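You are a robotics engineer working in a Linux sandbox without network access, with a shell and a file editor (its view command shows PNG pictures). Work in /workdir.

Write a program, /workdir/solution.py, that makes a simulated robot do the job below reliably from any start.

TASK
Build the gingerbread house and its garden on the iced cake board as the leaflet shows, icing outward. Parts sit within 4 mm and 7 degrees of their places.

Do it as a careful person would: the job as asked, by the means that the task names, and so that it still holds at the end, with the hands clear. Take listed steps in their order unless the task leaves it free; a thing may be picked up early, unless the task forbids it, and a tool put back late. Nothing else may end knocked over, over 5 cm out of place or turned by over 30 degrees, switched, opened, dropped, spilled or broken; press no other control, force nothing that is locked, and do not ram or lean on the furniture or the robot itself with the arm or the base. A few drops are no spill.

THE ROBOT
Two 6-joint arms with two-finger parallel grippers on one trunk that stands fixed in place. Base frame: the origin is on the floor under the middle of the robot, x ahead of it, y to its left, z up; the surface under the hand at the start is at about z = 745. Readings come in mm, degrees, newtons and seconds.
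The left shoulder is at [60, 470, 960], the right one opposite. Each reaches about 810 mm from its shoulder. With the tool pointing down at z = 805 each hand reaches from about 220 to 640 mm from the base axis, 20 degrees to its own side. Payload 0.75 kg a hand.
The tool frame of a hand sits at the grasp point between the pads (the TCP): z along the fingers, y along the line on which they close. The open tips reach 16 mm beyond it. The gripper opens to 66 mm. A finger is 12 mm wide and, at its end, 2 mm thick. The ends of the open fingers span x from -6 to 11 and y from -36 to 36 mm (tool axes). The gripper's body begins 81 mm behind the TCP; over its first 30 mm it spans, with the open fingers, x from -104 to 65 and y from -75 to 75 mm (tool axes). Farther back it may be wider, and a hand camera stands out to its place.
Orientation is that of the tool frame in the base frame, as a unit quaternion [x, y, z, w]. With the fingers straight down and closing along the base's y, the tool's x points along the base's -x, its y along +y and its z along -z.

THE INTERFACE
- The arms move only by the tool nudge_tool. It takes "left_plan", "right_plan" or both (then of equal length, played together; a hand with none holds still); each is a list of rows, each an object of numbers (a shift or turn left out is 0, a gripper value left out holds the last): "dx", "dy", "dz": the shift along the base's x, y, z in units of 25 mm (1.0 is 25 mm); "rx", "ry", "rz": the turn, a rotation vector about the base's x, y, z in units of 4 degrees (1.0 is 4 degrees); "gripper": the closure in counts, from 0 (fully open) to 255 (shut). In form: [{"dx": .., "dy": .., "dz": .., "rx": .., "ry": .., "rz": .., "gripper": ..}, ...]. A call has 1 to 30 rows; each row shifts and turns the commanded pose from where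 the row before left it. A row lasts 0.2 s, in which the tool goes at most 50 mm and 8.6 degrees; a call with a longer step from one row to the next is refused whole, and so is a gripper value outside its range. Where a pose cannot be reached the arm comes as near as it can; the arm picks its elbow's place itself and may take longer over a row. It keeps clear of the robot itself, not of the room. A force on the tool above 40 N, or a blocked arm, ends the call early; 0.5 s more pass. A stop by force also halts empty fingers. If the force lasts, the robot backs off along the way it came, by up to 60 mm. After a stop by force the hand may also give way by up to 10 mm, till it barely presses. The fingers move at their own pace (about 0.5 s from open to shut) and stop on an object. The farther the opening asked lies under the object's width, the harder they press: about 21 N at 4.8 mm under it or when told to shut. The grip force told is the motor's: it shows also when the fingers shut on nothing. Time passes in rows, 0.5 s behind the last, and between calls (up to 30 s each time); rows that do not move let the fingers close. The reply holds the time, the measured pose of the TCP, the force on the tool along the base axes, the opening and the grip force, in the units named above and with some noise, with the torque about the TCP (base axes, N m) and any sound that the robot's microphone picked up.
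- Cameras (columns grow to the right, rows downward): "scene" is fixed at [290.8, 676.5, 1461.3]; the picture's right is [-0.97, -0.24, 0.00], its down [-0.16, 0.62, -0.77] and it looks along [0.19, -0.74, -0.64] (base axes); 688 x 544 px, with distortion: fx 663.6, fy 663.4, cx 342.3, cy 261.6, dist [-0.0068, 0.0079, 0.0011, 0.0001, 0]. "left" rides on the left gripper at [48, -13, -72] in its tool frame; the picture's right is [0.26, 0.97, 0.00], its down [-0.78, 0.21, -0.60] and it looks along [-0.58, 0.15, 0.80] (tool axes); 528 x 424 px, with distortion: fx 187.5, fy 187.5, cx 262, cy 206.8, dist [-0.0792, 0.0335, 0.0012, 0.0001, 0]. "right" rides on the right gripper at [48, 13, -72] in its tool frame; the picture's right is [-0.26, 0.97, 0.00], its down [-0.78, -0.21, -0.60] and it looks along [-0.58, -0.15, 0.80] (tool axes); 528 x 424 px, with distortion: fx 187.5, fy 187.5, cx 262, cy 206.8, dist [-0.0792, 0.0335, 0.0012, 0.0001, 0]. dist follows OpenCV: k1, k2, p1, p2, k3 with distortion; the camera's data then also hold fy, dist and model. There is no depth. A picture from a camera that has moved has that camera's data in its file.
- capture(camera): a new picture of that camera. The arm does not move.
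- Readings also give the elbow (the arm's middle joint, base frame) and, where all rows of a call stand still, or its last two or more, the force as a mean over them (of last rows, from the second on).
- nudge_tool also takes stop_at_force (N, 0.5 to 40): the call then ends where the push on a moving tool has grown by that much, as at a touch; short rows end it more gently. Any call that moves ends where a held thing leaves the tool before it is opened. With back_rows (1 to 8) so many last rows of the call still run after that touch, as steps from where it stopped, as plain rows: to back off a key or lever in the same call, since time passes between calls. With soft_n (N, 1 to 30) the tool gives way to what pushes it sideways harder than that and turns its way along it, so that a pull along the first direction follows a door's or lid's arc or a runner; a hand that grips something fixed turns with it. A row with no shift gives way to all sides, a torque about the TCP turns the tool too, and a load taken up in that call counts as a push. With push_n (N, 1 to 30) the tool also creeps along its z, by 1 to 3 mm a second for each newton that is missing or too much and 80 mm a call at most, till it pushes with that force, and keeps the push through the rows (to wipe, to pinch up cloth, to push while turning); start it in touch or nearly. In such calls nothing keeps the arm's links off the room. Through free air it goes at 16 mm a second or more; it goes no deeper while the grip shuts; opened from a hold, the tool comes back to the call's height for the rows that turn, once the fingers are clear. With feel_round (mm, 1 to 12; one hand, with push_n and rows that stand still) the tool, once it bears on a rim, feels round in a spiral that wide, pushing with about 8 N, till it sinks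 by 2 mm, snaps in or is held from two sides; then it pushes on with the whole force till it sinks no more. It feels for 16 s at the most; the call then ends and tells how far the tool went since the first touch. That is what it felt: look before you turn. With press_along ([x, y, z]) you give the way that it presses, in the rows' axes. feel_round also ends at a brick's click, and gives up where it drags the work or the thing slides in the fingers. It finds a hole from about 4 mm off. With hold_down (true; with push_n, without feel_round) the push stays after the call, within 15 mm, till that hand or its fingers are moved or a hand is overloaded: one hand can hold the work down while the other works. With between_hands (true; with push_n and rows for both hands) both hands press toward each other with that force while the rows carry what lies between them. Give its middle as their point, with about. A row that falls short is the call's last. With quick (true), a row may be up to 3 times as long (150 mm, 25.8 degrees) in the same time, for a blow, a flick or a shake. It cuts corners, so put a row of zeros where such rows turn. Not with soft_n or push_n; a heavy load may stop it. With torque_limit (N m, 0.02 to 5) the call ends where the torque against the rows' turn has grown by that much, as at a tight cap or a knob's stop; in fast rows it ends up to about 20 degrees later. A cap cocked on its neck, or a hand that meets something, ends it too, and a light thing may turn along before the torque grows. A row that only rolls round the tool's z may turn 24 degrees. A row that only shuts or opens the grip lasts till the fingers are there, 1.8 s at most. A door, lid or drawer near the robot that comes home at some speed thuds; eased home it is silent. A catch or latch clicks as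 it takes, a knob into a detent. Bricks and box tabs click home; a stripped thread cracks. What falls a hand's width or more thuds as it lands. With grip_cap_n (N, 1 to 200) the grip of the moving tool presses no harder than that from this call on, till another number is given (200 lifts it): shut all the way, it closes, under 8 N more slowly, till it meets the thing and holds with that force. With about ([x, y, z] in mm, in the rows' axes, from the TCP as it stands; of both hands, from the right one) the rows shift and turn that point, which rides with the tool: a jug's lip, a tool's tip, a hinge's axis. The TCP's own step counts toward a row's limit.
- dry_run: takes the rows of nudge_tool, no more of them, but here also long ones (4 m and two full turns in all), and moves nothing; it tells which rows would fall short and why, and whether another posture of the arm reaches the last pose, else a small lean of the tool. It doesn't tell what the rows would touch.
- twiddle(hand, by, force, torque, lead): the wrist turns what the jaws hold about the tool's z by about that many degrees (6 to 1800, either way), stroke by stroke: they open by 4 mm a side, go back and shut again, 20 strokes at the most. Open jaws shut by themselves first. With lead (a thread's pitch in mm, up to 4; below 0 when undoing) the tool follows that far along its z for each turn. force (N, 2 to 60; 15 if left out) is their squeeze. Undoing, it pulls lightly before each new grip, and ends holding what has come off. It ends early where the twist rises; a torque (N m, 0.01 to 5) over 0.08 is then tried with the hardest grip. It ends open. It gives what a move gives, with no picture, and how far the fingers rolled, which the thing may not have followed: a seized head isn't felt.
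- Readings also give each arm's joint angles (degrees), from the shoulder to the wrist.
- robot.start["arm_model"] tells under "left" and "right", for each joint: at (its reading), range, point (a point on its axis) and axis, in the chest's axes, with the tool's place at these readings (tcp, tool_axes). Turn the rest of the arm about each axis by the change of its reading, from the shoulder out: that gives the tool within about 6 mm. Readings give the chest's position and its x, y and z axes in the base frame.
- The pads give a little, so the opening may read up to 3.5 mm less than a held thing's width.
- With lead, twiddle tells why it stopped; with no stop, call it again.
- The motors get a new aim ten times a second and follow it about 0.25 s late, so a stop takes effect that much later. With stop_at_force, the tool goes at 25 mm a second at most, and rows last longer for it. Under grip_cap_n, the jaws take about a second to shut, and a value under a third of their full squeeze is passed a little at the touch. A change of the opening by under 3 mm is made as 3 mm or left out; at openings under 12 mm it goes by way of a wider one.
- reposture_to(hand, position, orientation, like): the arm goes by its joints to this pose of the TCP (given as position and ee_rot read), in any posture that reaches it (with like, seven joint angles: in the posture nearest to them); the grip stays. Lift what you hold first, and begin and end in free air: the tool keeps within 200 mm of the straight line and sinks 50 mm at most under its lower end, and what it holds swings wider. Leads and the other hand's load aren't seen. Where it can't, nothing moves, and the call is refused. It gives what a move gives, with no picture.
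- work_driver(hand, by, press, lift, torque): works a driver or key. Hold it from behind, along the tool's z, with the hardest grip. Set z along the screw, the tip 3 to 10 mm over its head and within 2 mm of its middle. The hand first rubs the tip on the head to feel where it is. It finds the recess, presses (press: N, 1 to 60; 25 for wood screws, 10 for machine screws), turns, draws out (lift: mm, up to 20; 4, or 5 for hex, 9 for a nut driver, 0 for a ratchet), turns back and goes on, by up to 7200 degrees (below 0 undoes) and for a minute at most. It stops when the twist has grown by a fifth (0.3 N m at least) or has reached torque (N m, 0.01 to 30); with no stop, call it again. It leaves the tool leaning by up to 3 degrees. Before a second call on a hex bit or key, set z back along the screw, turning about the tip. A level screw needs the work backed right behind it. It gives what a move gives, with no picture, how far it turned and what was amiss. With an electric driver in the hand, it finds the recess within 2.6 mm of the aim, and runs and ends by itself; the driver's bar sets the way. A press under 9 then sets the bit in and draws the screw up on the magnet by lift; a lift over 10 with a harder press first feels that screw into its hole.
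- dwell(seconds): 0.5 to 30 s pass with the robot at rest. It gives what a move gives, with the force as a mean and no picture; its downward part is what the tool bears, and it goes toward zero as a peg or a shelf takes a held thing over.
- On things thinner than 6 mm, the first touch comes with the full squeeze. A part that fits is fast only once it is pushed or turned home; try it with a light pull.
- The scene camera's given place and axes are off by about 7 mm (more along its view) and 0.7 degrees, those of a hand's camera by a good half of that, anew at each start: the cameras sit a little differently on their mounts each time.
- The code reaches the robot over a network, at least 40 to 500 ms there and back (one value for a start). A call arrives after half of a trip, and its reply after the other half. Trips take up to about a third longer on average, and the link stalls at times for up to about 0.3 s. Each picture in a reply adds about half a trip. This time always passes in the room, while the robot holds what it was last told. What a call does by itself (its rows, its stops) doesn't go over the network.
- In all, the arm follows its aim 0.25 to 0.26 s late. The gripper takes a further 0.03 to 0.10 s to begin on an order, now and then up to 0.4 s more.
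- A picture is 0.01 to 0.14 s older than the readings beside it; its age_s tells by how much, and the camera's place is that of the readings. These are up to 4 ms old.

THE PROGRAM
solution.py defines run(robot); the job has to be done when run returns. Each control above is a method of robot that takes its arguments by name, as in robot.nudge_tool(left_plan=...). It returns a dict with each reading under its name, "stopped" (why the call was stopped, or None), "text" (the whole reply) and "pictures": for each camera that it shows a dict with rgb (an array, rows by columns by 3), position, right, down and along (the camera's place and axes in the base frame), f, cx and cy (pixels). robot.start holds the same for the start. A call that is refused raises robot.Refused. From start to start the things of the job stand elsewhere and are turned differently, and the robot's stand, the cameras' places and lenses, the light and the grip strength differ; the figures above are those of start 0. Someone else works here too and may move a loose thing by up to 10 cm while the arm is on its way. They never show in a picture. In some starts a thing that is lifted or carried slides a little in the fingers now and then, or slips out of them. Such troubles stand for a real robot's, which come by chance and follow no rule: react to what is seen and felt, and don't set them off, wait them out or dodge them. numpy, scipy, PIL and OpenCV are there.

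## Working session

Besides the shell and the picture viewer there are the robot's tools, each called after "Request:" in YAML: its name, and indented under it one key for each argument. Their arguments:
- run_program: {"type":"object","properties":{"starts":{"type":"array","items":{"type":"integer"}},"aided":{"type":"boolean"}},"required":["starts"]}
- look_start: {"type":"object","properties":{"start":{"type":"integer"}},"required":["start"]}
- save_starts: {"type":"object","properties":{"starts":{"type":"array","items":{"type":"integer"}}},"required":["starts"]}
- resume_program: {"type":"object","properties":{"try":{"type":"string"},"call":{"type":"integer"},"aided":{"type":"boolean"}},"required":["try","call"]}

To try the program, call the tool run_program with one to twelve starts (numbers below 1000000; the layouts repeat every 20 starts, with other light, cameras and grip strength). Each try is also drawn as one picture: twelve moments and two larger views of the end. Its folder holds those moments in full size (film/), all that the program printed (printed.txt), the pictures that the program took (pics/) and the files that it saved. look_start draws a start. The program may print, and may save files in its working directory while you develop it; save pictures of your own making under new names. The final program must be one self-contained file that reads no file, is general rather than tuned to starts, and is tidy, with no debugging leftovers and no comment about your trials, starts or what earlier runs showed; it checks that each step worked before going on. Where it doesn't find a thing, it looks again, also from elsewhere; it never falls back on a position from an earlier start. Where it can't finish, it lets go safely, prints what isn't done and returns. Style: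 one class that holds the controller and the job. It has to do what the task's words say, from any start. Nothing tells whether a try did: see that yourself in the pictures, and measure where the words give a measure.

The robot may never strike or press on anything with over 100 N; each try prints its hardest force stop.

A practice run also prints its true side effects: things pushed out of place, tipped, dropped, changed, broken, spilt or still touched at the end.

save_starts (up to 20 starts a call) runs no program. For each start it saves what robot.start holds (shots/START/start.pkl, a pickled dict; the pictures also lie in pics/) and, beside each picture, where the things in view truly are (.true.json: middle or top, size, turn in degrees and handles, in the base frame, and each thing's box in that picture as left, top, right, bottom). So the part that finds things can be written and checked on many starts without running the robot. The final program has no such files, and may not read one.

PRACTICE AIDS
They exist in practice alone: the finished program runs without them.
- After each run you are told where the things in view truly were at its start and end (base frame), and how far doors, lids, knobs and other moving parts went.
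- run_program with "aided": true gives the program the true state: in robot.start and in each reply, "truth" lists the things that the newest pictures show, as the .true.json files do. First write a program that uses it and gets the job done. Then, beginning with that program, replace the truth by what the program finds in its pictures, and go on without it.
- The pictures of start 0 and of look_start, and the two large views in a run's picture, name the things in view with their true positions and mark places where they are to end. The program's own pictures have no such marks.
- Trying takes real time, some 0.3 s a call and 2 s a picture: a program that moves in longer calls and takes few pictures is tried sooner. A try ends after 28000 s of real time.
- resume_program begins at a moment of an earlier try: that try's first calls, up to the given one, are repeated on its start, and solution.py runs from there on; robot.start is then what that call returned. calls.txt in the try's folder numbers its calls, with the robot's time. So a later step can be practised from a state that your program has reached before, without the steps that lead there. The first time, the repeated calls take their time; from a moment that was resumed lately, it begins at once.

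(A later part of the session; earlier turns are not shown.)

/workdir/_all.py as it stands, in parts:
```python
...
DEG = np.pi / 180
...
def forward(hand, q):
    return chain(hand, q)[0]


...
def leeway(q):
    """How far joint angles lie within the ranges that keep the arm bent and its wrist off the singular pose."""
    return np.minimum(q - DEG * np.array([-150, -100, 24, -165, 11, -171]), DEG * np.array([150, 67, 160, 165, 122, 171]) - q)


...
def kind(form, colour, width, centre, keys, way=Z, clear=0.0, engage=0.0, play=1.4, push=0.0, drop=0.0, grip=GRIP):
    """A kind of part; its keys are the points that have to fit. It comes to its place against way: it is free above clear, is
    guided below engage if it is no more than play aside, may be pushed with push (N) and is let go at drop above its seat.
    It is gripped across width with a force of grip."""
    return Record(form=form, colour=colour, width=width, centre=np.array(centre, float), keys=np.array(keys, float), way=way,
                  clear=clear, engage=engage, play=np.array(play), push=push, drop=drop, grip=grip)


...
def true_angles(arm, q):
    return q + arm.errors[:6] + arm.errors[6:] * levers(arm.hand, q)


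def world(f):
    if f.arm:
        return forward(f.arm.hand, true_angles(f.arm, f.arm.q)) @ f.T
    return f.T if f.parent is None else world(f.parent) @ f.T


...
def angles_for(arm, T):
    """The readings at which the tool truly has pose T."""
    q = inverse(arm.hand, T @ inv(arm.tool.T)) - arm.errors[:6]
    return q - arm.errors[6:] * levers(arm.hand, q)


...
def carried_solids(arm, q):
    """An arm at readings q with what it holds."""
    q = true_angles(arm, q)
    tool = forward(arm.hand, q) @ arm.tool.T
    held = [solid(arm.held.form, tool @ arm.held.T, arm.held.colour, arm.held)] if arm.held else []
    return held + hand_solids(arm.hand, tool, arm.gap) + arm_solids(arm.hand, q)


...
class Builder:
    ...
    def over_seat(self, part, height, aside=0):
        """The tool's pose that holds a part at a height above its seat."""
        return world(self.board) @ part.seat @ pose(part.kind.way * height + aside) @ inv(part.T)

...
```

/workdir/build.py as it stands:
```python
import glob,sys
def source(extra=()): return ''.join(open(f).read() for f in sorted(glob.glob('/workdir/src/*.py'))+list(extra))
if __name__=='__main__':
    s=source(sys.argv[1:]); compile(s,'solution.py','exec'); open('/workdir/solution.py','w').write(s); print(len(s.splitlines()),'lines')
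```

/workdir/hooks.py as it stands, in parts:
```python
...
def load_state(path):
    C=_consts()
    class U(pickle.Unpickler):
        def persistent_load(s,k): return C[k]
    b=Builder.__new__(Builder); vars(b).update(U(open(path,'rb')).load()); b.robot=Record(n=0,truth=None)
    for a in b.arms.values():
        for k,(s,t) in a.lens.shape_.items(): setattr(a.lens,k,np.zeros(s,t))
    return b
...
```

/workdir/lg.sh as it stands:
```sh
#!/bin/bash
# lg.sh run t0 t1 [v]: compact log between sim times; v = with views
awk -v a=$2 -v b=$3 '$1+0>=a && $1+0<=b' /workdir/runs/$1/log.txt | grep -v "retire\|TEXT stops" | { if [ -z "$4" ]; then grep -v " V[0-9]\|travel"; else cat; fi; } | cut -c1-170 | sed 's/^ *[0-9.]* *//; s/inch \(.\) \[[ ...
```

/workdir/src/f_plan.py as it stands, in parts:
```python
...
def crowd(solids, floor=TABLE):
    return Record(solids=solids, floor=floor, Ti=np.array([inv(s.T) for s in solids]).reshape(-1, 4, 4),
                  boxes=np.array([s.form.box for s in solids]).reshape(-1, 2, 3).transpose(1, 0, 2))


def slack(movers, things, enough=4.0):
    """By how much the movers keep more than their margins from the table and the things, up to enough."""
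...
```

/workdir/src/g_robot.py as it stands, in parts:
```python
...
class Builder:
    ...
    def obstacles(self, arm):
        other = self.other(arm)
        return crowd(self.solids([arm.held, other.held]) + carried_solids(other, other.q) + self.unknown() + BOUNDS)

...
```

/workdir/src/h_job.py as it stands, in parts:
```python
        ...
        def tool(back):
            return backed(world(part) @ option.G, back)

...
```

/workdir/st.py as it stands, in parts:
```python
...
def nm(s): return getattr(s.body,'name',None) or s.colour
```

View /workdir/runs/019_start57/film.png

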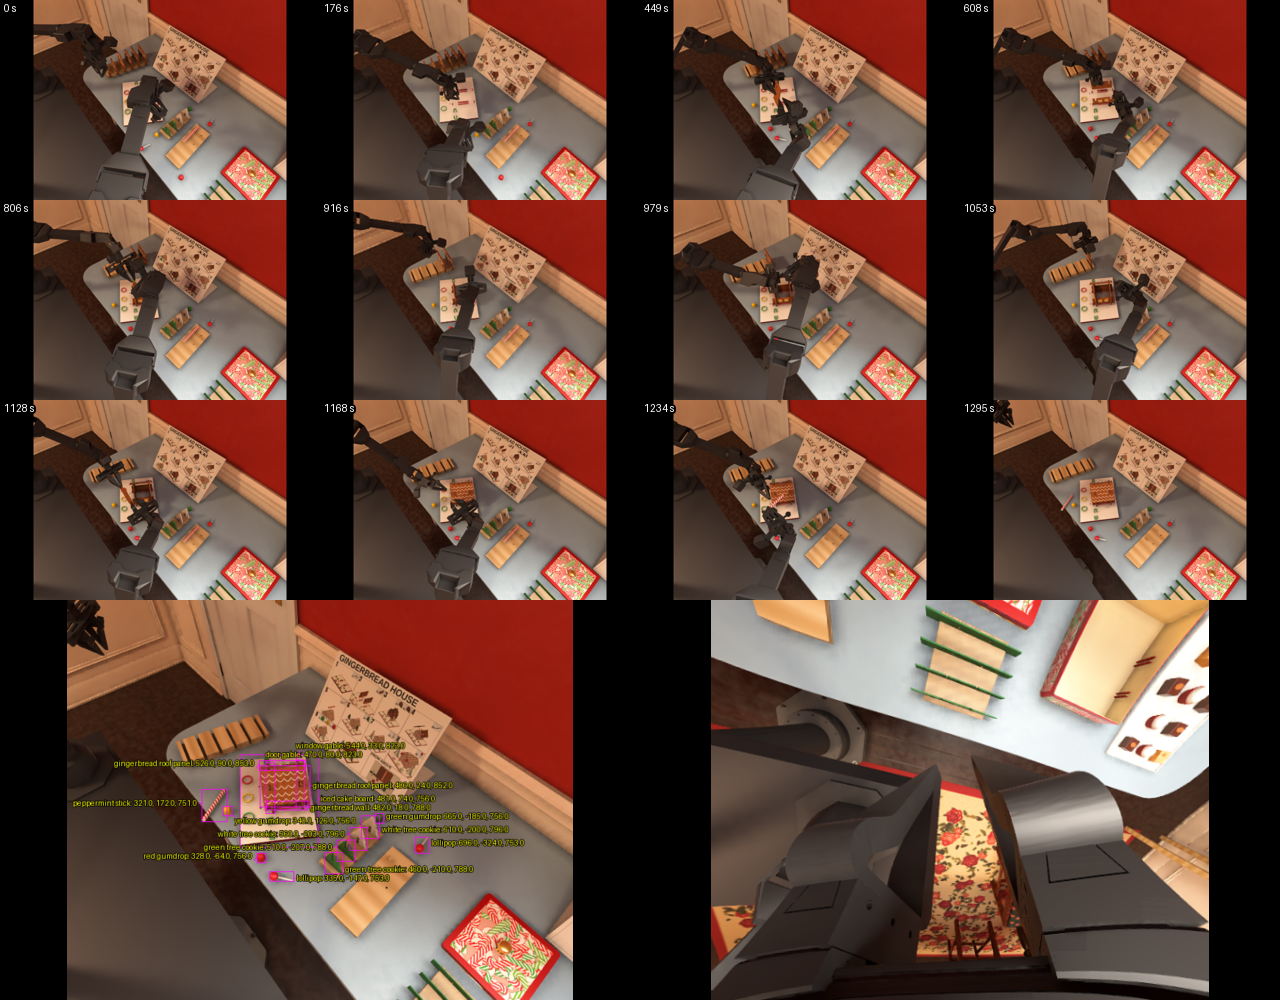

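```bash
cd /workdir && cat src/fb_route.py && sed -n 119,232p src/g_robot.py && cat st.py
```

```text
# ---------------------------------------------------------------- routes and viewpoints

# The robot's stand, and the end of the table that belongs to other work.
BOUNDS = [solid(shape(hulls=[block(*box, 400)]), np.eye(4)) for box in ((-200, 185, -700, 700, 0, 845), (200, 900, -1200, -640, 700, 810))]
UNKNOWN = [solid(shape(hulls=[block(*box, 400)]), np.eye(4)) for box in ((240, 900, -640, 520, 700, 885), (690, 950, -450, 400, 700, 1010))]


def carried_solids(arm, q):
    """An arm at readings q with what it holds."""
    q = true_angles(arm, q)
    tool = forward(arm.hand, q) @ arm.tool.T
    held = [solid(arm.held.form, tool @ arm.held.T, arm.held.colour, arm.held)] if arm.held else []
    return held + hand_solids(arm.hand, tool, arm.gap) + arm_solids(arm.hand, q)


def stride(hand, q0, q1):
    """About how far the hand's farthest points go between two sets of joint angles."""
    shift, turn = apart(forward(hand, q0), forward(hand, q1))
    return max(shift + 110 * turn, 130 * np.abs(q1 - q0).max())


def find_route(arm, goal, things, rng, keep=16.0):
    """Joint angles from where the arm is to the goal, between which it moves freely, or None."""
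    def room(q):
        return slack(carried_solids(arm, q), things, 45)

    def free(a, b):
        length, s = stride(arm.hand, nodes[a], nodes[b]) * 1.15, 0.0
        while s < length:
            need = min([keep] + [spare - 1.5 + keep / 72 * way for end, spare in enumerate(ends) for k, way in ((a, s), (b, length - s)) if k == end])
            over = room(nodes[a] + (nodes[b] - nodes[a]) * s / length) - need
            if over < 0:
                return False
            s += over + max(need / 2, 4)
        return True

    nodes = [arm.q, goal]
    ends = [room(q) for q in nodes]
    if ends[1] < -1:
        return None
    for tool in [forward(arm.hand, q) for q in nodes]:
        toward = unit((SHOULDER[arm.hand] - tool[:3, 3]) * [1, 1, 0])
        moves = [Z * up + toward * back for up, back in ((45, 0), (90, 0), (150, 0), (90, 50), (160, 90), (250, 70))]
        moves += [Z * up - tool[:3, 2] * back for up, back in ((0, 45), (50, 80))]
        nodes += [inverse(arm.hand, shifted(tool, move)) for move in moves]
    for _ in range(24):
        q = nodes[0] + (goal - nodes[0]) * rng.uniform(0, 1) + rng.normal(0, 12 * DEG, 6)
        nodes.append(q - rng.uniform(0, 35 * DEG) * np.array([0, 1, -0.4, 0, 0, 0]))
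    nodes = nodes[:2] + [q for q in nodes[2:] if leeway(q).min() > 0 and room(q) > keep]
    lengths = np.array([[stride(arm.hand, a, b) + 40 for a in nodes] for b in nodes])
    cleared = set()
    for _ in range(200):
        before = dijkstra(lengths, indices=1, return_predecessors=True)[1]
        if before[0] < 0:
            break
        path = [0]
        while path[-1] != 1:
            path.append(before[path[-1]])
        for a, b in zip(path, path[1:]):
            if (a, b) not in cleared and not free(a, b):
                lengths[a, b] = lengths[b, a] = np.inf
                break
            cleared.add((a, b))
        else:
            return [nodes[k] for k in path[1:]]
    return None


def viewpoints(arm, target, rng, near=130, far=330, count=2500):
    """Readings at which the arm's camera sees the target point over the fingers, cheapest first, each with its cost and its side."""
    azimuth, rise, roll, tip, swing = DEG * rng.uniform((-180, 15, -180, 12, -30), (180, 80, 180, 38, 30), (count, 5)).T
    reach = rng.uniform(near, far, count)
    out = np.c_[np.cos(azimuth) * np.cos(rise), np.sin(azimuth) * np.cos(rise), np.sin(rise)]
    cameras = poses(target + out * reach[:, None], unit(np.cross(Z, out)), -out)
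    cameras[:, :3, :3] = cameras[:, :3, :3] @ Rotation.from_euler("ZYX", np.c_[roll, swing, -tip]).as_matrix()
    tools = cameras @ inv(arm.camera.T)
    q = inverse(arm.hand, tools) - arm.errors[:6]
    cost = strain(arm, tools) + reach / 150 + 0.25 * np.abs(q - arm.q) @ [1, 1, 1, 1, 1, 0.7]
    return [(q[k], cost[k], out[k]) for k in np.argsort(cost) if np.isfinite(cost[k])]


def in_sight(view, scene, points, margin=2):
    sight = points - view.T[:3, 3]
    return inside(view, project(view, points), margin) & (first_hit(view, scene, unit(sight))[0] > np.linalg.norm(sight, axis=1) - 12)


def clearness(view, scene, points):
    """How well a view shows each of some points, from 0 to 1."""
    return in_sight(view, scene, points, 14) * np.clip(2 - np.linalg.norm(points - view.T[:3, 3], axis=1) / view.K[0, 0] / 1.6, 0, 1)


def foreseen_doubt(belief, view, bodies, scene, f, other, points):
    """The doubt that would be left between two frames after a picture from the view."""
    groups, kept = edge_groups([view], bodies, scene, 7), belief.P
    if groups:
        for edges in groups:
            edges.found, edges.merit = edges.uv, np.ones(len(edges.uv))
        J = group_sensitivity(belief, groups)
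        H, PJ = block_diag(*[edge_equations(view, edges, 1.5)[0] for edges in groups]), belief.P @ J.T
        belief.P = kept - PJ @ np.linalg.solve(H @ J @ PJ + np.eye(len(H)), H) @ PJ.T
    left = doubt(belief, f, other, points)
    belief.P = kept
    return left


    def command(self, arm, control, **arguments):
        """Calls a control that moves the arm, and notes the readings; tells whether it was accepted."""
        try:
            self.reply = control(**arguments)
        except self.robot.Refused:
            return False
        for hand, each in self.arms.items():
            set_angles(self.belief, each, read_angles(hand, self.reply))
            each.gap = self.reply[hand + "_finger_gap"]
        if self.reply["stopped"]:
            arm.aim = None
            raise Setback(f"the {arm.hand} arm was stopped: {self.reply['stopped']}")
        return True

    def take_aim(self, arm, aim):
        """Gives the motors a new aim near the present posture: by the joints, or by a row where that is refused."""
        T = forward(arm.hand, aim)
        if not self.command(arm, self.robot.reposture_to, hand=arm.hand, position=T[:3, 3].tolist(),
                            orientation=Rotation.from_matrix(T[:3, :3]).as_quat().tolist(), like=list(self.reply[arm.hand + "_joint angles"])):
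            self.send(arm, [aim, aim])
        arm.aim = aim

    def rest(self, arm):
        """Aims the motors so that the arm neither creeps nor presses."""
        aim = arm.q - friction_band(arm, arm.q)[0]
        if arm.aim is None or np.abs(aim - arm.aim).max() > 0.45 * DEG:
            self.take_aim(arm, aim)

    def send(self, arm, aims, gap=None, **more):
        """Plays joint aims as rows, one or more for each."""
        rows, T = [], forward(arm.hand, arm.q if arm.aim is None else arm.aim)
        for aim in aims:
            goal = forward(arm.hand, aim)
            step = np.r_[(goal[:3, 3] - T[:3, 3]) / 25, rotvec(goal[:3, :3] @ T[:3, :3].T) / (4 * DEG)]
            count = int(max(np.linalg.norm(step[:3]), np.linalg.norm(step[3:])) / 1.95) + 1
            rows += [dict(zip(("dx", "dy", "dz", "rx", "ry", "rz"), (step / count).tolist())) for _ in range(count)]
            T = goal
        if gap is not None:
            rows[0]["gripper"] = int(np.clip(round((65.9 - gap) / 0.2555), 0, 255)) if gap > 0 else 255
        arm.aim = aims[-1]
        for first in range(0, len(rows), 30):
            if not self.command(arm, self.robot.nudge_tool, **{arm.hand + "_plan": rows[first:first + 30]}, **more):
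                arm.aim = None
                raise Setback(f"the {arm.hand} arm refused to move")

    def set_gap(self, arm, gap, force=GRIP):
        """Opens or shuts the fingers while the arm stands still."""
        self.rest(arm)
        self.send(arm, [arm.aim] * (3 if gap else 7), gap, grip_cap_n=force)

    def inch(self, arm, T, W=None, free=True, give=0):
        """One small step toward tool pose T, aiming ahead by what friction holds back and by what the joints are to give.
        In free air it learns how much the friction is, and stops at anything in the way."""
        start, step = arm.q, fine_step(arm, T, gauge(T, [PINCH], np.zeros(3)) if W is None else W)
        if leeway(start + step).min() < -7 * DEG:
            raise Setback(f"the {arm.hand} arm does not reach")
        sense = np.sign(step) * (np.abs(step) > 0.025 * DEG)
        goal, (middle, half) = start + step * np.abs(sense), friction_band(arm, start)
        self.take_aim(arm, goal - middle + half * sense + give)
        before, wanted, now = (forward(arm.hand, q)[:3, 3] for q in (start, goal, arm.q))
        if free and (wanted - now) @ unit(wanted - before) > 10:
            self.rest(arm)
            raise Setback(f"something is in the way of the {arm.hand} hand")
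        learn_band(arm, arm.q - goal, sense * (np.abs(step) > 0.05 * DEG) * free)

    def glide(self, arm, T, pace=10.0, W=None, free=True):
        """Moves the tool straight to pose T in steps of about pace mm, the first one shorter."""
        start = world(arm.tool)
        shift, turn = apart(start, T)
        count = int((shift + 110 * turn) / pace + 1.5)
        for k in range(1, count + 1):
            self.inch(arm, between(start, T, (k - 0.6) / (count - 0.6)), W, free)

    def settle(self, arm, T, W, within, free=True):
        """Brings the tool to pose T, correcting till the gauge shows no more than that."""
        for attempt in range(7):
            if np.linalg.norm(W @ offset(world(arm.tool), T)) < within * (1 + attempt / 12):
                break
            self.glide(arm, T, W=W, free=free)

    def travel(self, arm, goal, gap=None, make_way=True):
        """Takes the arm to joint readings by a free route; the other one makes way if it has to and may."""
        other = self.other(arm)
        if make_way and slack(carried_solids(arm, goal), crowd(carried_solids(other, other.q), -np.inf), 35) < 35:
            self.retire(other)
        self.rest(arm)
        if gap is not None and gap > arm.gap + 1:
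            self.set_gap(arm, gap)
        route = find_route(arm, goal, self.obstacles(arm), self.rng)
        if route is None and make_way:
            self.retire(other)
        for keep in (16, 9, 4):
            route = route or find_route(arm, goal, self.obstacles(arm), self.rng, keep)
        if route is None:
            raise Setback(f"no free way for the {arm.hand} arm")
        aims = []
        for a, b in zip([arm.q] + route, route):
            shift, turn = apart(forward(arm.hand, a), forward(arm.hand, b))
            count = int(max(shift / 32, max(turn, np.abs(b - a).max()) / (6 * DEG))) + 2
            share = np.arange(count + 1) / count
            for q in a + np.outer(share - 0.6 * np.sin(2 * np.pi * share) / (2 * np.pi), b - a):
                middle, half = friction_band(arm, q)
                aims.append(q - middle + half * np.clip((b - a) / (0.2 * DEG), -1, 1))
        self.send(arm, aims + aims[-1:] * 2 + [goal - middle], gap)

    def retire(self, arm):
        """Draws an arm back to its own side."""
        home = DEG * np.array([30 if arm.hand == "left" else -30, -24, 112, 0, 80, np.clip(arm.q[5] / DEG, -120, 120)])
        if np.abs(arm.q - home)[:5].max() > 5 * DEG:
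            self.travel(arm, home, make_way=False)

    # ---- seeing

    def solids(self, without=()):
"from st import *: source + hooks, for looking into dumped states"
import sys,os
from build import source
os.makedirs('/tmp/pl',exist_ok=True); os.chdir('/tmp/pl')
open('/workdir/_all.py','w').write(source(['/workdir/hooks.py']))
exec(compile(source(['/workdir/hooks.py']),'/workdir/_all.py','exec'))
LOG=sys.stdout
def nm(s): return getattr(s.body,'name',None) or s.colour
```

```bash
cd /workdir && cat > t50.py <<'E'
from st import *
def info(path):
    b=load_state(path); b.robot=Record(n=0,truth=None)
    return b
b=info('/workdir/runs/019_start57/sb4.pkl')
arm=b.arms['left']; part=arm.held
goal=angles_for(arm,b.over_seat(part,part.kind.clear+22))
print('q',arm.q/DEG,'goal',goal/DEG, 'leeway',leeway(arm.q)/DEG,leeway(goal)/DEG)
th=b.obstacles(arm)
for q in (arm.q,goal):
    print(forward('left',q)[:3,3],slack(carried_solids(arm,q),th,45))
    for i,s in enumerate(carried_solids(arm,q)):
        for t in th.solids:
            d=slack([s],crowd([t],-np.inf),30)
            if d<10: print(' ',i,nm(s),nm(t),d)
E
python t50.py; sed -n 232,243p src/g_robot.py; grep -n "def strain" -A22 src/f_plan.py; grep -n "def make_offer" -A60 src/f_plan.py
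```

```text
q [ -47.4   34.3   82.7  -96.1   51.3 -141.6] goal [-43.   46.4  50.9   4.4  68.1 -12.4] leeway [102.6  32.7  58.7  68.9  40.3  29.4] [107.   20.6  26.9 160.6  53.9 158.6]
[355.4 -80.2 996.2] 45
[512.9  66.4 892.2] -3.6182132151923803
  0 stick door gable -2.7453550539297598
  0 stick window gable -3.131829244178333
  0 stick roof -3.2171784367529725
  0 stick roof 9.757267268462947
  1 finger roof -3.6182132151923807
  1 finger roof 0.3314757344311907
  2 finger roof -3.1168106808643374
    def solids(self, without=()):
        return [solid(body.form, world(body), body.colour, body) for body in self.bodies
                if body.known and not any(body is left_out for left_out in without)]

    def scene(self):
        loose = self.solids([arm.held for arm in self.arms.values()])
        return loose + [part for arm in self.arms.values() for part in carried_solids(arm, arm.q)]

    def obstacles(self, arm):
        other = self.other(arm)
        return crowd(self.solids([arm.held, other.held]) + carried_solids(other, other.q) + self.unknown() + BOUNDS)

34:def strain(arm, tools):
35-    """What it costs an arm to take tool poses: nothing at ease, and infinitely much out of reach."""
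36-    spare = leeway(inverse(arm.hand, tools) - arm.errors[:6]) / DEG
37-    cost = np.sum(np.square(np.maximum(1 - spare / [10, 8, 22, 25, 22, 12], 0)) * [1, 1, 2.5, 1, 2, 1], -1)
38-    return np.where(spare.min(-1) > 0, cost, np.inf)
39-
40-
41-def grasp_set(kind, touch, across, along, width, depth, cost):
42-    """Grasps that touch there, close across and point along; each has a width, a depth to back out of and a cost."""
43-    G, ones = poses(touch, across, along) @ pose(-PINCH), np.ones(len(along))
44-    lever = G[:, :3, :3] @ PINCH + G[:, :3, 3] - kind.centre
45-    return Record(G=G, width=width * ones, depth=depth * ones, lever=lever, cost=cost + np.linalg.norm(lever, axis=1) / 120)
46-
47-
48-def chosen(grasps, keep):
49-    return Record(**{name: values[keep] for name, values in vars(grasps).items()})
50-
51-
52-def gathered(kind, options):
53-    """The grasps of some options, each at its option's cost."""
54-    G, width, depth, cost = (np.array([getattr(o, name) for o in options]) for name in ("G", "width", "depth", "cost"))
55-    return grasp_set(kind, G[:, :3, :3] @ PINCH + G[:, :3, 3], G[:, :3, 1], G[:, :3, 2], width, depth, cost)
56-
112:def make_offer(arm, kind, grasps, T, way, rise):
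113-    """The costs for an arm of the grasps on a part at each of the poses T, from which it is to rise along way."""
114-    tools = T[:, None] @ grasps.G
115-    cost = np.max([strain(arm, t) for t in (tools, shifted(tools, way * rise), backed(tools, grasps.depth + 14))], 0)
116-    torque = np.linalg.norm(np.cross(grasps.lever @ T[:, :3, :3].transpose(0, 2, 1), way), axis=-1)
117-    cost = cost + grasps.cost + 0.8 * (1 + tools[..., 2, 2]) + torque / 70
118-    lowest = np.min([tools[..., 2, :] @ (x, y, z, 1) for x, z in ((0, 15), (9, 15)) for y in (-13, 13)]
119-                    + [tools[..., 2, :] @ (x, y, -81, 1) for x in (-24, 24) for y in (-75, 75)], 0)
120-    cost = np.where(lowest > TABLE + 1, cost, np.inf)
121-    return Record(arm=arm, kind=kind, grasps=grasps, T=T, way=way, rise=rise, tools=tools, cost=cost, checked={})
122-
123-
124-def clearance_cost(offer, turn, g, things):
125-    """What the nearness of other things adds to the cost of an option."""
126-    if (turn, g) not in offer.checked:
127-        hand, grasps, tool = offer.arm.hand, offer.grasps, offer.tools[turn, g]
128-        wide, back = grasps.width[g] + PLAY, grasps.depth[g] + 14
129-        least = 4.0
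130-        for T, gap in ((tool, wide), (backed(tool, back), wide), (backed(tool, back / 2), wide),
131-                       (shifted(tool, offer.way * offer.rise), grasps.width[g]), (shifted(tool, offer.way * offer.rise / 2), grasps.width[g])):
132-            least = slack(hand_solids(hand, T, gap) + arm_solids(hand, inverse(hand, T))[:1], things, least)
133-            if least < 0:
134-                break
135-        if least >= 0:
136-            least = min(least, room_between(PALMS[hand], offer.kind.form, inv(grasps.G[g]), 10) - 6)
137-        offer.checked[turn, g] = np.square(1 - least / 4) * 1.2 if least >= 0 else np.inf
138-    return offer.checked[turn, g]
139-
140-
141-def option(offer, turn, g, cost):
142-    grasps = offer.grasps
143-    return Record(hand=offer.arm.hand, G=grasps.G[g], width=grasps.width[g], depth=grasps.depth[g], T=offer.T[turn],
144-                  way=offer.way, rise=offer.rise, cost=cost)
145-
146-
147-def families(cost, tools, lever, grain=45):
148-    """The usable options in families of like grasps, the cheapest first; of each family, ever dearer members."""
149-    turn, g = np.nonzero(np.isfinite(cost))
150-    order = np.argsort(cost[turn, g])
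151-    turn, g = turn[order], g[order]
152-    traits = np.c_[tools[turn, g, :3, 2] * 2.6, tools[turn, g, :3, 1] * 0.8, lever[g] / grain].round().astype(int)
153-    _, first, family = np.unique((traits + 8) @ 16 ** np.arange(9), return_index=True, return_inverse=True)
154-    for k in np.argsort(first):
155-        members = np.flatnonzero(family == k)
156-        members = members[np.unique(np.geomspace(1, len(members), 9).astype(int)) - 1]
157-        yield list(zip(turn[members], g[members]))
158-
159-
160-def free_options(offer, things, wanted=40, tried=120, grain=45):
161-    """A varied choice of an offer's options that touch nothing, cheapest first."""
162-    found = []
163-    for family in itertools.islice(families(offer.cost, offer.tools, offer.grasps.lever, grain), tried):
164-        for turn, g in family:
165-            if np.isfinite(clearance_cost(offer, turn, g, things)):
166-                found.append(option(offer, turn, g, offer.cost[turn, g] + clearance_cost(offer, turn, g, things)))
167-                break
168-        if len(found) == wanted:
169-            break
170-    return sorted(found, key=lambda o: o.cost)
171-
172-
```

```bash
cd /workdir && cat >> t50.py <<'E'
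print(part.seat, part.kind.way, part.kind.clear, world(b.board)@part.seat, b.over_seat(part,0),b.over_seat(part,part.kind.clear+22), part.T)
for x in b.bodies:
    if x.known and x.parent is b.board: print(x.name, x.T[:3,3], None if x.place is None else x.place[:3,3], world(x)[:3,3])
print(world(b.board), arm.errors/DEG, arm.tool.T)
print(forward('left',true_angles(arm,goal))@arm.tool.T)
E
python t50.py | tail -42; grep -n "def angles_for" -A8 src/*.py; grep -n "def give_offers" -A22 src/h_job.py; grep -n "def symmetries" -A10 src/*.py; grep -n "stick" src/bb_parts.py
```

```text
[355.4 -80.2 996.2] 45
[512.9  66.4 892.2] -3.6182132151923803
  0 stick door gable -2.7453550539297598
  0 stick window gable -3.131829244178333
  0 stick roof -3.2171784367529725
  0 stick roof 9.757267268462947
  1 finger roof -3.6182132151923807
  1 finger roof 0.3314757344311907
  2 finger roof -3.1168106808643374
[[  0.8  -0.6   0.    1.8]
 [  0.   -0.    1.   32. ]
 [ -0.6  -0.8   0.  139.4]
 [  0.    0.    0.    1. ]] [0. 1. 0.] 4 [[ -0.4   0.3   0.8 503.4]
 [ -0.7   0.5  -0.5  57.1]
 [ -0.6  -0.8   0.  897.9]
 [  0.    0.    0.    1. ]] [[ -0.8   0.5   0.2 503.4]
 [  0.5   0.9  -0.1  57.7]
 [ -0.2   0.   -1.  911. ]
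 [  0.    0.    0.    1. ]] [[ -0.8   0.5   0.2 511.6]
 [  0.5   0.9  -0.1  70.6]
 [ -0.2   0.   -1.  890. ]
 [  0.    0.    0.    1. ]] [[ 0.2  0.2 -1.   2.9]
 [-0.8  0.6 -0.  -0.7]
 [ 0.6  0.8  0.2 12.8]
 [ 0.   0.   0.   1. ]]
wall [46. 32.  0.] [46. 32.  0.] [479.9  19.8 758.4]
wall [-45.8  31.8  -0.2] [-46.  32.   0.] [528.9  97.5 758.3]
door gable [  1.1 -12.1   0.5] [  0.  -12.5   0. ] [466.7  81.4 759. ]
window gable [ 0.  76.5  0. ] [ 0.  76.5  0. ] [542.1  34.9 758.5]
roof [-73.5  31.3  58.6] [-73.9  32.   59.1] [543.2 121.1 817.2]
roof [73.7 31.8 58.1] [73.9 32.  59.1] [464.8  -3.5 816.4]
[[ -0.5   0.8  -0.  477.5]
 [ -0.8  -0.5  -0.   75.8]
 [ -0.    0.    1.  758.4]
 [  0.    0.    0.    1. ]] [ 0.4 -0.4  0.1 -0.6  0.7  0.3  0.   0.3  0.4  0.3  0.1  0. ] [[ 1.   0.  -0.   0.2]
 [-0.   1.  -0.  -0.4]
 [ 0.   0.   1.  -0.1]
 [ 0.   0.   0.   1. ]]
[[ -0.8   0.5   0.2 511.6]
 [  0.5   0.9  -0.1  70.6]
 [ -0.2   0.   -1.  890. ]
 [  0.    0.    0.    1. ]]
src/cc_belief.py:132:def angles_for(arm, T):
src/cc_belief.py-133-    """The readings at which the tool truly has pose T."""
src/cc_belief.py-134-    q = inverse(arm.hand, T @ inv(arm.tool.T)) - arm.errors[:6]
src/cc_belief.py-135-    return q - arm.errors[6:] * levers(arm.hand, q)
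src/cc_belief.py-136-
src/cc_belief.py-137-
278:    def give_offers(self, kind, grasps, T, arms=None):
279-        """Each arm's offer to bring a part to its seat at pose T."""
280-        way = T[:3, :3] @ kind.way
281-        seats = shifted(T, way * kind.drop) @ symmetries(kind)
282-        return [make_offer(arm, kind, grasps, seats, way, kind.clear + 22) for arm in arms or self.arms.values()]
283-
284-    def take_offers(self, kind, grasps, T, seated=False, arms=None):
285-        """Each arm's offer to take up a part that has pose T, maybe in a seat on the board."""
286-        way, rise = (T[:3, :3] @ kind.way, kind.clear + 22) if seated else (Z, 44 if kind.form.slabs else 34)
287-        return [make_offer(arm, kind, grasps, T[None], way, rise) for arm in (self.arms.values() if arms is None else arms)]
288-
289-    def held_grasp(self, arm):
290-        return Record(hand=arm.hand, G=inv(arm.held.T), width=arm.grasp.width, depth=arm.grasp.depth, cost=0)
291-
292-    def stopover(self, part, keep_off=(), gives=(), later=None):
293-        """Options that lay a part down where it can be taken up with one of the grasps that give it, maybe among the things of a
294-        later time. With no such grasps named, it goes in front of the right arm."""
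295-        kind, arm, turns, things = part.kind, self.holder(part), symmetries(part.kind), crowd(self.solids([part]) + BOUNDS)
296-        grasps = gathered(kind, [self.held_grasp(arm)]) if arm else sample_grasps(kind, self.rng, 25000)
297-        givers, takes, best = [arm], [None], None
298-        if not arm:
299-            usable = np.isfinite([offer.cost[0] for offer in self.take_offers(kind, grasps, world(part))])
300-            givers = list(itertools.compress(self.arms.values(), usable.any(1)))
src/f_plan.py:100:def symmetries(kind):
src/f_plan.py-101-    """The turns of a part that leave it as it is."""
src/f_plan.py-102-    if kind.form.slabs:
src/f_plan.py-103-        return np.array([flat(0, 0, angle, 0) for angle in ((0,) if kind.colour == "ginger" else (0, np.pi))])
src/f_plan.py-104-    spins = np.array([flat(0, 0, angle, 0) for angle in np.arange(30) * 12 * DEG])
src/f_plan.py-105-    return np.r_[spins, spins @ pose(R=rot(X * np.pi))] if kind.form is STICK else spins
src/f_plan.py-106-
src/f_plan.py-107-
src/f_plan.py-108-def backed(tool, by):
src/f_plan.py-109-    return shifted(tool, -tool[..., :3, 2] * np.asarray(by)[..., None])
src/f_plan.py-110-
114:    "stick": kind(STICK, "stripes", 12, (0, 0, 0), [Z * 60, Z * -60], Y, clear=4, engage=4, play=3, drop=3),
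128:    ("stick", [on_board(0, 32, 0, 134) @ UPRIGHT]),
143:    "candy board": (CANDY_BOARD, [("stick", pose((-25, 51.5, 23)) @ UPRIGHT)]),
```

```bash
cd /workdir && for s in 47 49 53 55 57; do echo "== $s"; grep -vE "^ *[0-9.]+ +(V[0-9]+|inch|glide|gap|FOLLOW|SIGHT|PRINT)" runs/019_start$s/log.txt | awk '$1<1200' | grep -B4 -A2 -E "SETBACK[0-9]+ (no|the left arm)" | cut -c1-150; done; sed -n 100,135p src/bb_parts.py
```

```text
== 47
 467.7 #356 hand_over roof right
 467.7  #356 travel left 
 467.7   #356 retire right
 467.7    #356 travel right 
 475.7   SETBACK0 no free way for the left arm
 475.7 #358 plan roof [-73.9  32.   59.1]
 475.7 PLAN l@[-8.  0. 62.] tilt 39 depth 55 r@[14.  0. 95.] tilt 55 depth 18 cost 4.2 
--
 580.0  #439 travel left 
 580.0   #439 retire right
 580.0    #439 travel right 
 588.5   #440 retire right
 588.5   SETBACK1 no free way for the left arm
 588.5 #440 plan roof [73.9 32.  59.1]
 588.5 (plan took 3.3s cpu)
== 49
 664.6 #476 hand_over roof right
 664.6  #476 travel left 
 666.9   #477 retire right
 666.9    #477 travel right 
 675.9   SETBACK2 no free way for the left arm
 675.9 #479 plan roof [73.9 32.  59.1]
 675.9 PLAN l@[-3. -0. 80.] tilt 16 depth 29 r@[-57.   0.  58.] tilt 81 depth 15 cost 5.1 
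== 53
 537.7 #362 hand_over window gable right
 537.7  #362 travel left 
 537.7   #362 retire right
 537.7    #362 travel right 
 544.1   SETBACK0 no free way for the left arm
 544.1 #363 plan window gable [ 0.  76.5  0. ]
 544.1 PLAN l@[-8.  0. 52.] tilt 45 depth 55 r@[ 6.  0. 86.] tilt 31 depth 35 cost 2.8 
== 55
 682.5  #495 travel left  16 True
 706.1 #514 hand_over roof right
 706.1  #514 travel left 
 717.6  #519 travel right  16 False
 717.6   SETBACK0 no free way for the right arm
 717.6 #519 plan roof [73.9 32.  59.1]
 717.6 PLAN l@[15.  0. 80.] tilt 2 depth 23 r@[-59.   0.  17.] tilt 57 depth 25 cost 5.1 
--
1055.9 #780 put white tree right
1055.9  #780 travel right 
1071.0  #785 watch left [white tree,board,wall] board  [?,?,?]
1071.0   #785 travel left 
1073.4    SETBACK1 no free way for the left arm
1076.6 #787 plan white tree [115. -20.   0.]
1076.6 PLAN held r@[13.  0. 35.] tilt 15 depth 34 cost 0.4 
1076.6 #787 put white tree right
1076.6  #787 travel right 
1080.5  #791 watch left [white tree,board,wall] board  [?,?,?]
1143.5  #860 watch left [white tree,board,wall] board  [?,?,?]
1143.5   SETBACK2 no place for the left camera
1153.3 #871 plan white tree [115. -20.   0.]
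1153.3 PLAN held r@[13. -0. 33.] tilt 15 depth 34 cost 0.6 
== 57
 353.7 #179 put wall left
 353.7  #179 travel left 
 362.9  #182 watch right [wall,board] board  [?,?,?]
 362.9   #182 travel right 
 424.7  SETBACK0 the left arm does not reach
 425.7 SETBACK1 the left arm does not reach
 425.7 #250 plan wall [46. 32.  0.]
 425.7 PLAN l@[ 4. -0. 34.] tilt 6 depth 29 r@[-24.   0.  20.] tilt 179 depth 26 l@[-1.  0. 33.] tilt 28 depth 40 cost 5.0 
    It is gripped across width with a force of grip."""
    return Record(form=form, colour=colour, width=width, centre=np.array(centre, float), keys=np.array(keys, float), way=way,
                  clear=clear, engage=engage, play=np.array(play), push=push, drop=drop, grip=grip)


def pair(x, z):
    return [(-x, 0, z), (x, 0, z)]


KINDS = {
    "wall": kind(WALL, "ginger", 7, (0, 0, 28), pair(61, 0), clear=7, engage=7, push=5),
    "door gable": kind(DOOR_GABLE, "ginger", 7, (0, 0, 52), pair(46, 0), clear=58, engage=30, play=1.8, push=5),
    "window gable": kind(WINDOW_GABLE, "ginger", 7, (0, 0, 52), pair(46, 0), clear=58, engage=30, play=1.8, push=5),
    "roof": kind(ROOF, "ginger", 7, (0, 0, 50), pair(44, 50), -Y, clear=13, engage=13, play=(1.2, 1, 3.5), push=2.5),
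    "stick": kind(STICK, "stripes", 12, (0, 0, 0), [Z * 60, Z * -60], Y, clear=4, engage=4, play=3, drop=3),
    "green tree": kind(GREEN_TREE, "green", 7, (0, 0, 24), pair(30, 0), clear=6, engage=6, push=5),
    "white tree": kind(WHITE_TREE, "white", 7, (0, 0, 30), pair(8, 0), clear=70, engage=35, play=1.8, push=2.5),
    "lollipop": kind(LOLLIPOP, "red", 22, (0, 0, 0), [Z * -51], clear=11, engage=11, grip=20),
    **{f"{name} gumdrop": kind(gumdrop(colour), colour, 22, (0, 0, 12.5), [Z * 0], clear=6, engage=6, play=2, grip=5)
       for name, colour in (("red", "red"), ("yellow", "lemon"), ("green", "lime"))},
}

# The leaflet's steps: the kind of part and its places on the board.
STEPS = [
    ("wall", [on_board(s * 46, 32, s * 90) for s in (-1, 1)]),
    ("door gable", [on_board(0, 32 - 44.5)]),
    ("window gable", [on_board(0, 32 + 44.5, 180)]),
    ("roof", [roof_place(s) for s in (-1, 1)]),
    ("stick", [on_board(0, 32, 0, 134) @ UPRIGHT]),
    ("green tree", [on_board(s * 115, -20) for s in (-1, 1)]),
    ("white tree", [on_board(s * 115, -20, 90) for s in (-1, 1)]),
    ("lollipop", [on_board(s * 40, -48, 0, 41) for s in (-1, 1)]),
    ("red gumdrop", [on_board(-70, -84)]),
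    ("yellow gumdrop", [on_board(0, -84)]),
    ("green gumdrop", [on_board(70, -84)]),
]
```

```bash
cd /workdir && ./lg.sh 019_start57 353 470 | cut -c1-900; grep -n "def relay_options" -A62 src/f_plan.py
```

```text
FOLLOW 16/25 ->1 18/25 moved 1.1 0.9deg
#179 put wall left
FOLLOW 36/38 moved 0.6 0.5deg
#182 watch right
FOLLOW 81/87 moved 0.7 0.3deg
S h 31.1 top 31.7 (-1.3 0.3) ang 0.8 doubt 0.5 ERR [-0.7 -1. -0.2]
gl 21.1 n3 [0.2 -0.6 0.1] 0.9deg; h4.8 (0.2 0.0); h2.3 (0.2 -0.7); h2.2 (0.2 -0.8); h2.4P (0.0 -0.7); h2.3P (-0.3 -0.3); 
FOLLOW 77/82 moved 0.2 1.4deg
S h 2.7 top 3.9 (-0.5 0.0) ang 1.2 doubt 0.6 ERR [-0.7 -1. 0.4]
h4.7 (-1.7 0.4); gl 4.3 n2 [-0.9 0.1 -0.4] 0.7deg; h6.6 (1.1 -0.5); h6.3P (-0.1 0.2); h4.6P (0.4 -0.4); h2.7 (0.3 -0.4); h2.4 (0.4 -0.5); h2.5P (-0.2 -0.4); h2.3P (0.1 -0.5); 
FOLLOW 74/80 moved 0.3 1.4deg
S h 3.7 top 5.0 (0.0 -0.1) ang 1.5 doubt 0.6 ERR [0. -0.1 0.3]
h9.1 (0.4 0.0); gl 2.7 n2 [-1.6 -0.3 -1.1] 1.0deg; gl 2.0 n1 [-0.8 0. -0.6] 0.1deg; h7.4 (4.2 -0.2); h6.7P (3.1 0.1); h6.2P (2.1 0.4); 
FOLLOW 74/81 moved 0.1 1.5deg
S h 7.5 top 9.6 (4.7 -0.2) ang 2.1 doubt 0.6 ERR [-0.2 0.2 0.2]
h11.3 (4.7 0.1); gl 1.5 n2 [0.1 0.8 -0.7] 0.6deg; h7.8 (1.2 0.9); h7.2 (3.4 0.0); h6.1P (2.2 0.3); h4.5P (1.5 0.3); h4.5 (3.0 -0.1); h4.4P (3.4 -0.2); h4.7P (1.6 0.6); 
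FOLLOW 71/79 moved 0.2 2.5deg
S h 4.9 top 7.9 (3.9 0.1) ang 2.9 doubt 0.6 ERR [0.3 1. 0.5]
h12.4 (4.6 0.3); gl 3.6 n2 [-2.1 0.6 -2.8] 1.3deg; gl 3.6 n2 [-0.4 2. -2.4] 0.4deg; gl 3.1 n1 [-0.3 1.5 -0.7] 0.3deg; gl 1.7 n1 [-0.9 0.7 -3.1] 0.2deg; gl 3.3 n1 [-1.1 1. -5. ] 0.2deg; gl 5.2 n2 [0.6 -1.3 4. ] 0.7deg; gl 4.2 n2 [1.1 -1.6 7.2] 0.7deg; 
SETBACK0 the left arm does not reach
PRINT Setback: the left arm does not reach.
SETBACK1 the left arm does not reach
PRINT Setback: the left arm does not reach.
#250 plan wall [46. 32. 0.]
PLAN l@[4. -0. 34.] tilt 6 depth 29 r@[-24. 0. 20.] tilt 179 depth 26 l@[-1. 0. 33.] tilt 28 depth 40 cost 5.0 
#250 hand_over wall right
FOLLOW 29/32 moved 0.6 0.5deg
FOLLOW 52/57 moved 0.2 0.3deg
gr 7.0 n2 [-0.4 -0.5 -0.4] 0.1deg; gr 41.5 n5 [-0.4 0.5 -0.2] 0.2deg; 
gap r 0 -> 4.6 grip 15.5
gap l 16.0 -> 15.8 grip 0.0
gl 45.4 n6 [0.4 0. 0.1] 0.0deg; 
FOLLOW 48/57 moved 0.9 1.2deg
#280 hand_over wall left
270:def relay_options(arms, kind, takes, gives, things, rng):
271-    """The cheapest chain of options found that passes a part from hand to hand, once or more often, or None."""
272-    if not takes or not gives:
273-        return None
274-    grasps = sample_grasps(kind, rng, 160)
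275-    middles = [o for hand in HANDS for o in as_options(grasps, hand) if room_between(PALMS[hand], kind.form, inv(o.G), 10) > 6]
276-    nodes = takes + middles + gives
277-    hands, costs = np.array([o.hand for o in nodes]), np.array([o.cost for o in nodes])
278-    links = np.where(hands[:, None] != hands, crowding(nodes) + costs[:, None] + HANDOVER_COST, np.inf)
279-    links[-len(gives):] = links[:, :len(takes)] = np.inf
280-    for _ in range(40):
281-        total, before, _ = dijkstra(links, indices=range(len(takes)), return_predecessors=True, min_only=True)
282-        path = [len(nodes) - len(gives) + np.argmin((total + costs)[-len(gives):])]
283-        if np.isinf(total[path[0]]):
284-            break
285-        while path[0] >= len(takes):
286-            path.insert(0, before[path[0]])
287-        plan = [nodes[path[0]]]
288-        for a, b in zip(path, path[1:]):
289-            meeting = meeting_pose(arms, nodes[a], nodes[b], things, rng)
290-            if meeting is None:
291-                links[a] += 0.3
292-                links[:, b] += 0.3
293-                break
294-            plan.append(Record(**vars(nodes[b]), meeting=meeting))
295-        else:
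296-            plan[-1].cost += total[path[-1]]
297-            return plan
298-    return None
299-
```

```bash
cd /workdir && grep -n "seat" src/*.py hooks.py fake.py pl.py boot.py | grep -v "def \|\"\"\"" | cut -c1-210
```

```text
src/bb_parts.py:99:    guided below engage if it is no more than play aside, may be pushed with push (N) and is let go at drop above its seat.
src/g_robot.py:108:                                     known=False, last=None, haunts=[], ghosts=[], misses=0, place=None, seat=None, stopovers=0))
src/h_job.py:133:        D = inv(world(self.board) @ seat) @ world(part)
src/h_job.py:140:        stands = self.standing(part, seat)
src/h_job.py:145:        return world(self.board) @ part.seat @ pose(part.kind.way * height + aside) @ inv(part.T)
src/h_job.py:163:        way_in = [s for rise in (0, part.kind.clear) for s in hand_solids(arm.hand, self.over_seat(part, rise), 30)]
src/h_job.py:177:        way = (world(self.board) @ part.seat)[:3, :3] @ kind.way
src/h_job.py:178:        while (before := self.standing(part, part.seat).height) > stop + 1:
src/h_job.py:181:            self.inch(arm, self.over_seat(part, before - step, aside), W, False, give)
src/h_job.py:182:            stands = self.standing(part, part.seat)
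src/h_job.py:194:        arm, kind, part.seat = self.holder(part), part.kind, option.seat
src/h_job.py:195:        spotter, way = self.other(arm), (world(self.board) @ part.seat)[:3, :3] @ kind.way
src/h_job.py:196:        self.travel(arm, angles_for(arm, self.over_seat(part, kind.clear + 22)))
src/h_job.py:198:        arm.exit, arm.tries, part.haunts = world(arm.tool), arm.tries + 1, [(self.board, part.seat)]
src/h_job.py:208:            if attempt and self.sits(part, part.seat, kind.drop):
src/h_job.py:211:            stands = self.standing(part, part.seat)
src/h_job.py:220:            self.settle(arm, self.over_seat(part, hover, aside), W, 0.85 if hover < kind.engage + 12 else 1.2, hover > kind.clear)
src/h_job.py:225:            self.settle(arm, self.over_seat(part, 0), gauge(world(arm.tool), [part.T[:3, 3]]), 0.8, False)
src/h_job.py:227:        part.T = shifted(part.T, -part.seat[:3, :3] @ kind.way * kind.drop)
src/h_job.py:229:        self.check_seat(part, base, spotter)
src/h_job.py:239:            if (found or found is None and again) and self.sits(part, part.seat):
src/h_job.py:241:        if found is False or self.standing(part, part.seat).height < -7:
src/h_job.py:281:        seats = shifted(T, way * kind.drop) @ symmetries(kind)
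src/h_job.py:282:        return [make_offer(arm, kind, grasps, seats, way, kind.clear + 22) for arm in arms or self.arms.values()]
src/h_job.py:286:        way, rise = (T[:3, :3] @ kind.way, kind.clear + 22) if seated else (Z, 44 if kind.form.slabs else 34)
src/h_job.py:321:            vars(best[-1]).update(place=None, seat=None, cost=best[-1].cost + STOPOVER_COST)
src/h_job.py:352:            plan[-1].place, plan[-1].seat = place, shifted(T, -T[:3, :3] @ kind.way * kind.drop)
src/h_job.py:366:        if plan[-1].seat is None:
src/h_job.py:451:                while part.stopovers < 3 and (plan := self.plan(part, place, ahead=True)) and plan[-1].seat is None:
hooks.py:74:    part.goal=option.seat
hooks.py:139:    r=_sight(self,part,base); s=self.standing(part,part.seat)
pl.py:38:            while p.stopovers<3 and (pl:=b.plan(p,place,True)) and pl[-1].seat is None:
```

```bash
cd /workdir && for s in 43 47 49 52 53 55 58 22 26 45 44; do echo "== $s"; awk '/put lollipop/{p=1} /plan (red|yellow) gumdrop/{p=0} p' runs/019_start$s/log.txt | grep -E "put lolli|SIGHT|gap [lr] 3|PLAN" | awk '/put lolli/{printf "\n"; last=""} /PLAN/{next} /SIGHT/{$1="";$2=""; if(rel){print "   after:" $0; rel=0} else last=$0} /gap/{if(last!=""){print "   before:" last; rel=1; last=""}}' | grep -v '^$'; done
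```

```text
== 43
   before:  h 0.3 top 0.3 (0.4 -0.2) ang 1.3 doubt 0.7 ERR [-0. 0.2 0.1]
   after:  h 0.6 top 0.6 (0.1 0.1) ang 0.3 doubt 0.7 ERR [-0. 0.1 0.4]
   before:  h 0.2 top 0.2 (-0.0 -1.4) ang 0.3 doubt 0.9 ERR [-0.1 -0.4 0. ]
   after:  h 0.2 top 0.2 (-0.6 -0.0) ang 0.4 doubt 1.0 ERR [-0.3 -0.8 0. ]
== 47
   before:  h 0.4 top 0.4 (-0.3 -1.1) ang 0.3 doubt 1.2 ERR [0. 0.4 0.2]
   after:  h 1.6 top 1.6 (0.5 -0.3) ang 0.6 doubt 2.0 ERR [0.7 1.1 1.4]
   before:  h 0.6 top 0.6 (-0.8 -2.3) ang 0.5 doubt 1.1 ERR [-0.2 -1. 0.4]
   after:  h 0.9 top 0.9 (-0.4 -0.9) ang 0.5 doubt 1.6 ERR [0.5 0.8 0.7]
   before:  h -0.6 top -0.6 (-1.0 2.8) ang 0.7 doubt 1.4 ERR [-0.2 1. -0.8]
   after:  h 0.2 top 0.2 (-1.1 2.5) ang 0.8 doubt 1.7 ERR [-0.4 0.7 -0. ]
== 49
   before:  h 0.5 top 0.5 (-0.2 -1.7) ang 0.4 doubt 1.3 ERR [0.1 0.3 0.3]
   after:  h 0.4 top 0.4 (-0.9 -0.6) ang 2.3 doubt 1.1 ERR [0.1 0.4 0.2]
   before:  h 0.2 top 0.2 (-0.5 -1.3) ang 0.7 doubt 1.1 ERR [-0.1 -0.5 0. ]
   after:  h 0.4 top 0.4 (0.4 -0.9) ang 2.3 doubt 1.5 ERR [ 0.1 -1.3 0.2]
== 52
   before:  h 0.2 top 0.2 (0.4 -0.3) ang 0.5 doubt 0.7 ERR [ 1.2 -0. 0. ]
   after:  h 0.0 top 0.0 (0.9 0.1) ang 1.5 doubt 0.8 ERR [ 0.4 -0.3 -0.2]
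   before:  h 0.3 top 0.3 (-0.2 0.2) ang 0.6 doubt 0.7 ERR [0.2 0.4 0.1]
   after:  h 0.4 top 0.4 (0.1 -0.1) ang 1.0 doubt 0.8 ERR [0.4 0.4 0.2]
== 53
   before:  h -0.3 top -0.3 (0.9 -1.9) ang 0.8 doubt 1.4 ERR [-0.1 -0.2 -0.5]
   after:  h 0.7 top 0.7 (0.2 -0.3) ang 0.7 doubt 2.0 ERR [-0.7 0.3 0.5]
   before:  h -0.8 top -0.8 (0.5 -0.3) ang 0.9 doubt 1.3 ERR [ 0.5 -1.1 -1. ]
   after:  h 0.7 top 0.7 (-1.0 2.0) ang 1.1 doubt 2.0 ERR [-0.7 0.4 0.5]
== 55
   before:  h 0.1 top 0.1 (-0.1 -0.2) ang 0.7 doubt 0.7 ERR [-0.2 -0.2 -0.1]
   after:  h 0.2 top 0.2 (-0.7 1.1) ang 1.9 doubt 0.8 ERR [-0.3 0.4 0. ]
   before:  h 0.4 top 0.4 (0.2 -0.7) ang 0.6 doubt 0.7 ERR [0.5 0.3 0.2]
   after:  h 0.2 top 0.2 (-0.1 -0.8) ang 1.1 doubt 0.8 ERR [ 0.4 0.1 -0. ]
== 58
   before:  h 0.4 top 0.4 (0.3 -0.8) ang 1.8 doubt 0.8 ERR [0.3 0. 0.1]
   after:  h 0.8 top 0.8 (0.4 -0.2) ang 1.6 doubt 0.9 ERR [-0.5 1.1 0.6]
   before:  h 0.4 top 0.4 (0.2 -1.0) ang 1.1 doubt 0.8 ERR [0.2 0.1 0.2]
   after:  h 0.4 top 0.4 (0.2 -0.4) ang 2.9 doubt 0.8 ERR [-0.4 0.9 0.2]
== 22
   before:  h 0.6 top 0.6 (-0.1 -0.5) ang 0.9 doubt 0.7 ERR [0.1 0.1 0.4]
   after:  h 0.7 top 0.7 (-0.1 -0.4) ang 2.1 doubt 0.7 ERR [0.2 0.6 0.5]
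   before:  h 0.7 top 0.7 (0.1 -1.5) ang 1.4 doubt 1.1 ERR [-0.1 0.2 0.5]
   after:  h 1.4 top 1.4 (-0.3 -1.5) ang 1.7 doubt 1.4 ERR [0. 1.2 1.2]
== 26
   before:  h 37.4 top 37.4 (-5.0 8.2) ang 12.3 doubt 2.0 ERR [-3.7 -0.2 1.5]
   after:  h 32.3 top 32.3 (-0.6 -2.6) ang 1.1 doubt 0.8 ERR [ 0.3 0.7 -0.9]
   before:  h -0.1 top -0.1 (0.6 -1.5) ang 0.8 doubt 1.4 ERR [ 0.3 -0.3 -0.3]
   after:  h 0.2 top 0.2 (0.7 0.4) ang 0.4 doubt 2.1 ERR [ 0.3 0.4 -0.1]
   before:  h 0.9 top 0.9 (-0.3 -1.6) ang 1.0 doubt 0.9 ERR [0.5 0.1 0.7]
   after:  h 0.3 top 0.3 (-0.6 -2.2) ang 1.0 doubt 1.0 ERR [ 0.2 -1.7 0.1]
== 45
   before:  h 0.1 top 0.1 (0.5 -1.3) ang 0.6 doubt 0.9 ERR [-0.4 0.7 -0.1]
   after:  h 0.4 top 0.4 (-0.1 -0.5) ang 1.1 doubt 1.1 ERR [-0.8 -0.2 0.2]
   before:  h 0.5 top 0.5 (-0.2 -0.5) ang 0.3 doubt 0.9 ERR [-0.5 0.8 0.3]
   after:  h 0.5 top 0.5 (-0.3 0.4) ang 0.9 doubt 1.2 ERR [-1.1 0.4 0.3]
== 44
   before:  h 0.4 top 0.4 (-0.7 -0.6) ang 0.1 doubt 0.7 ERR [0.2 0.2 0.2]
   after:  h 0.6 top 0.6 (-0.0 0.1) ang 0.8 doubt 0.8 ERR [ 0.4 -0.9 0.4]
   before:  h 0.4 top 0.4 (-0.1 -0.0) ang 0.6 doubt 0.7 ERR [ 0.3 -1.2 0.2]
   after:  h 0.4 top 0.4 (-0.1 0.9) ang 2.1 doubt 0.8 ERR [ 0.4 -0.7 0.2]
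```

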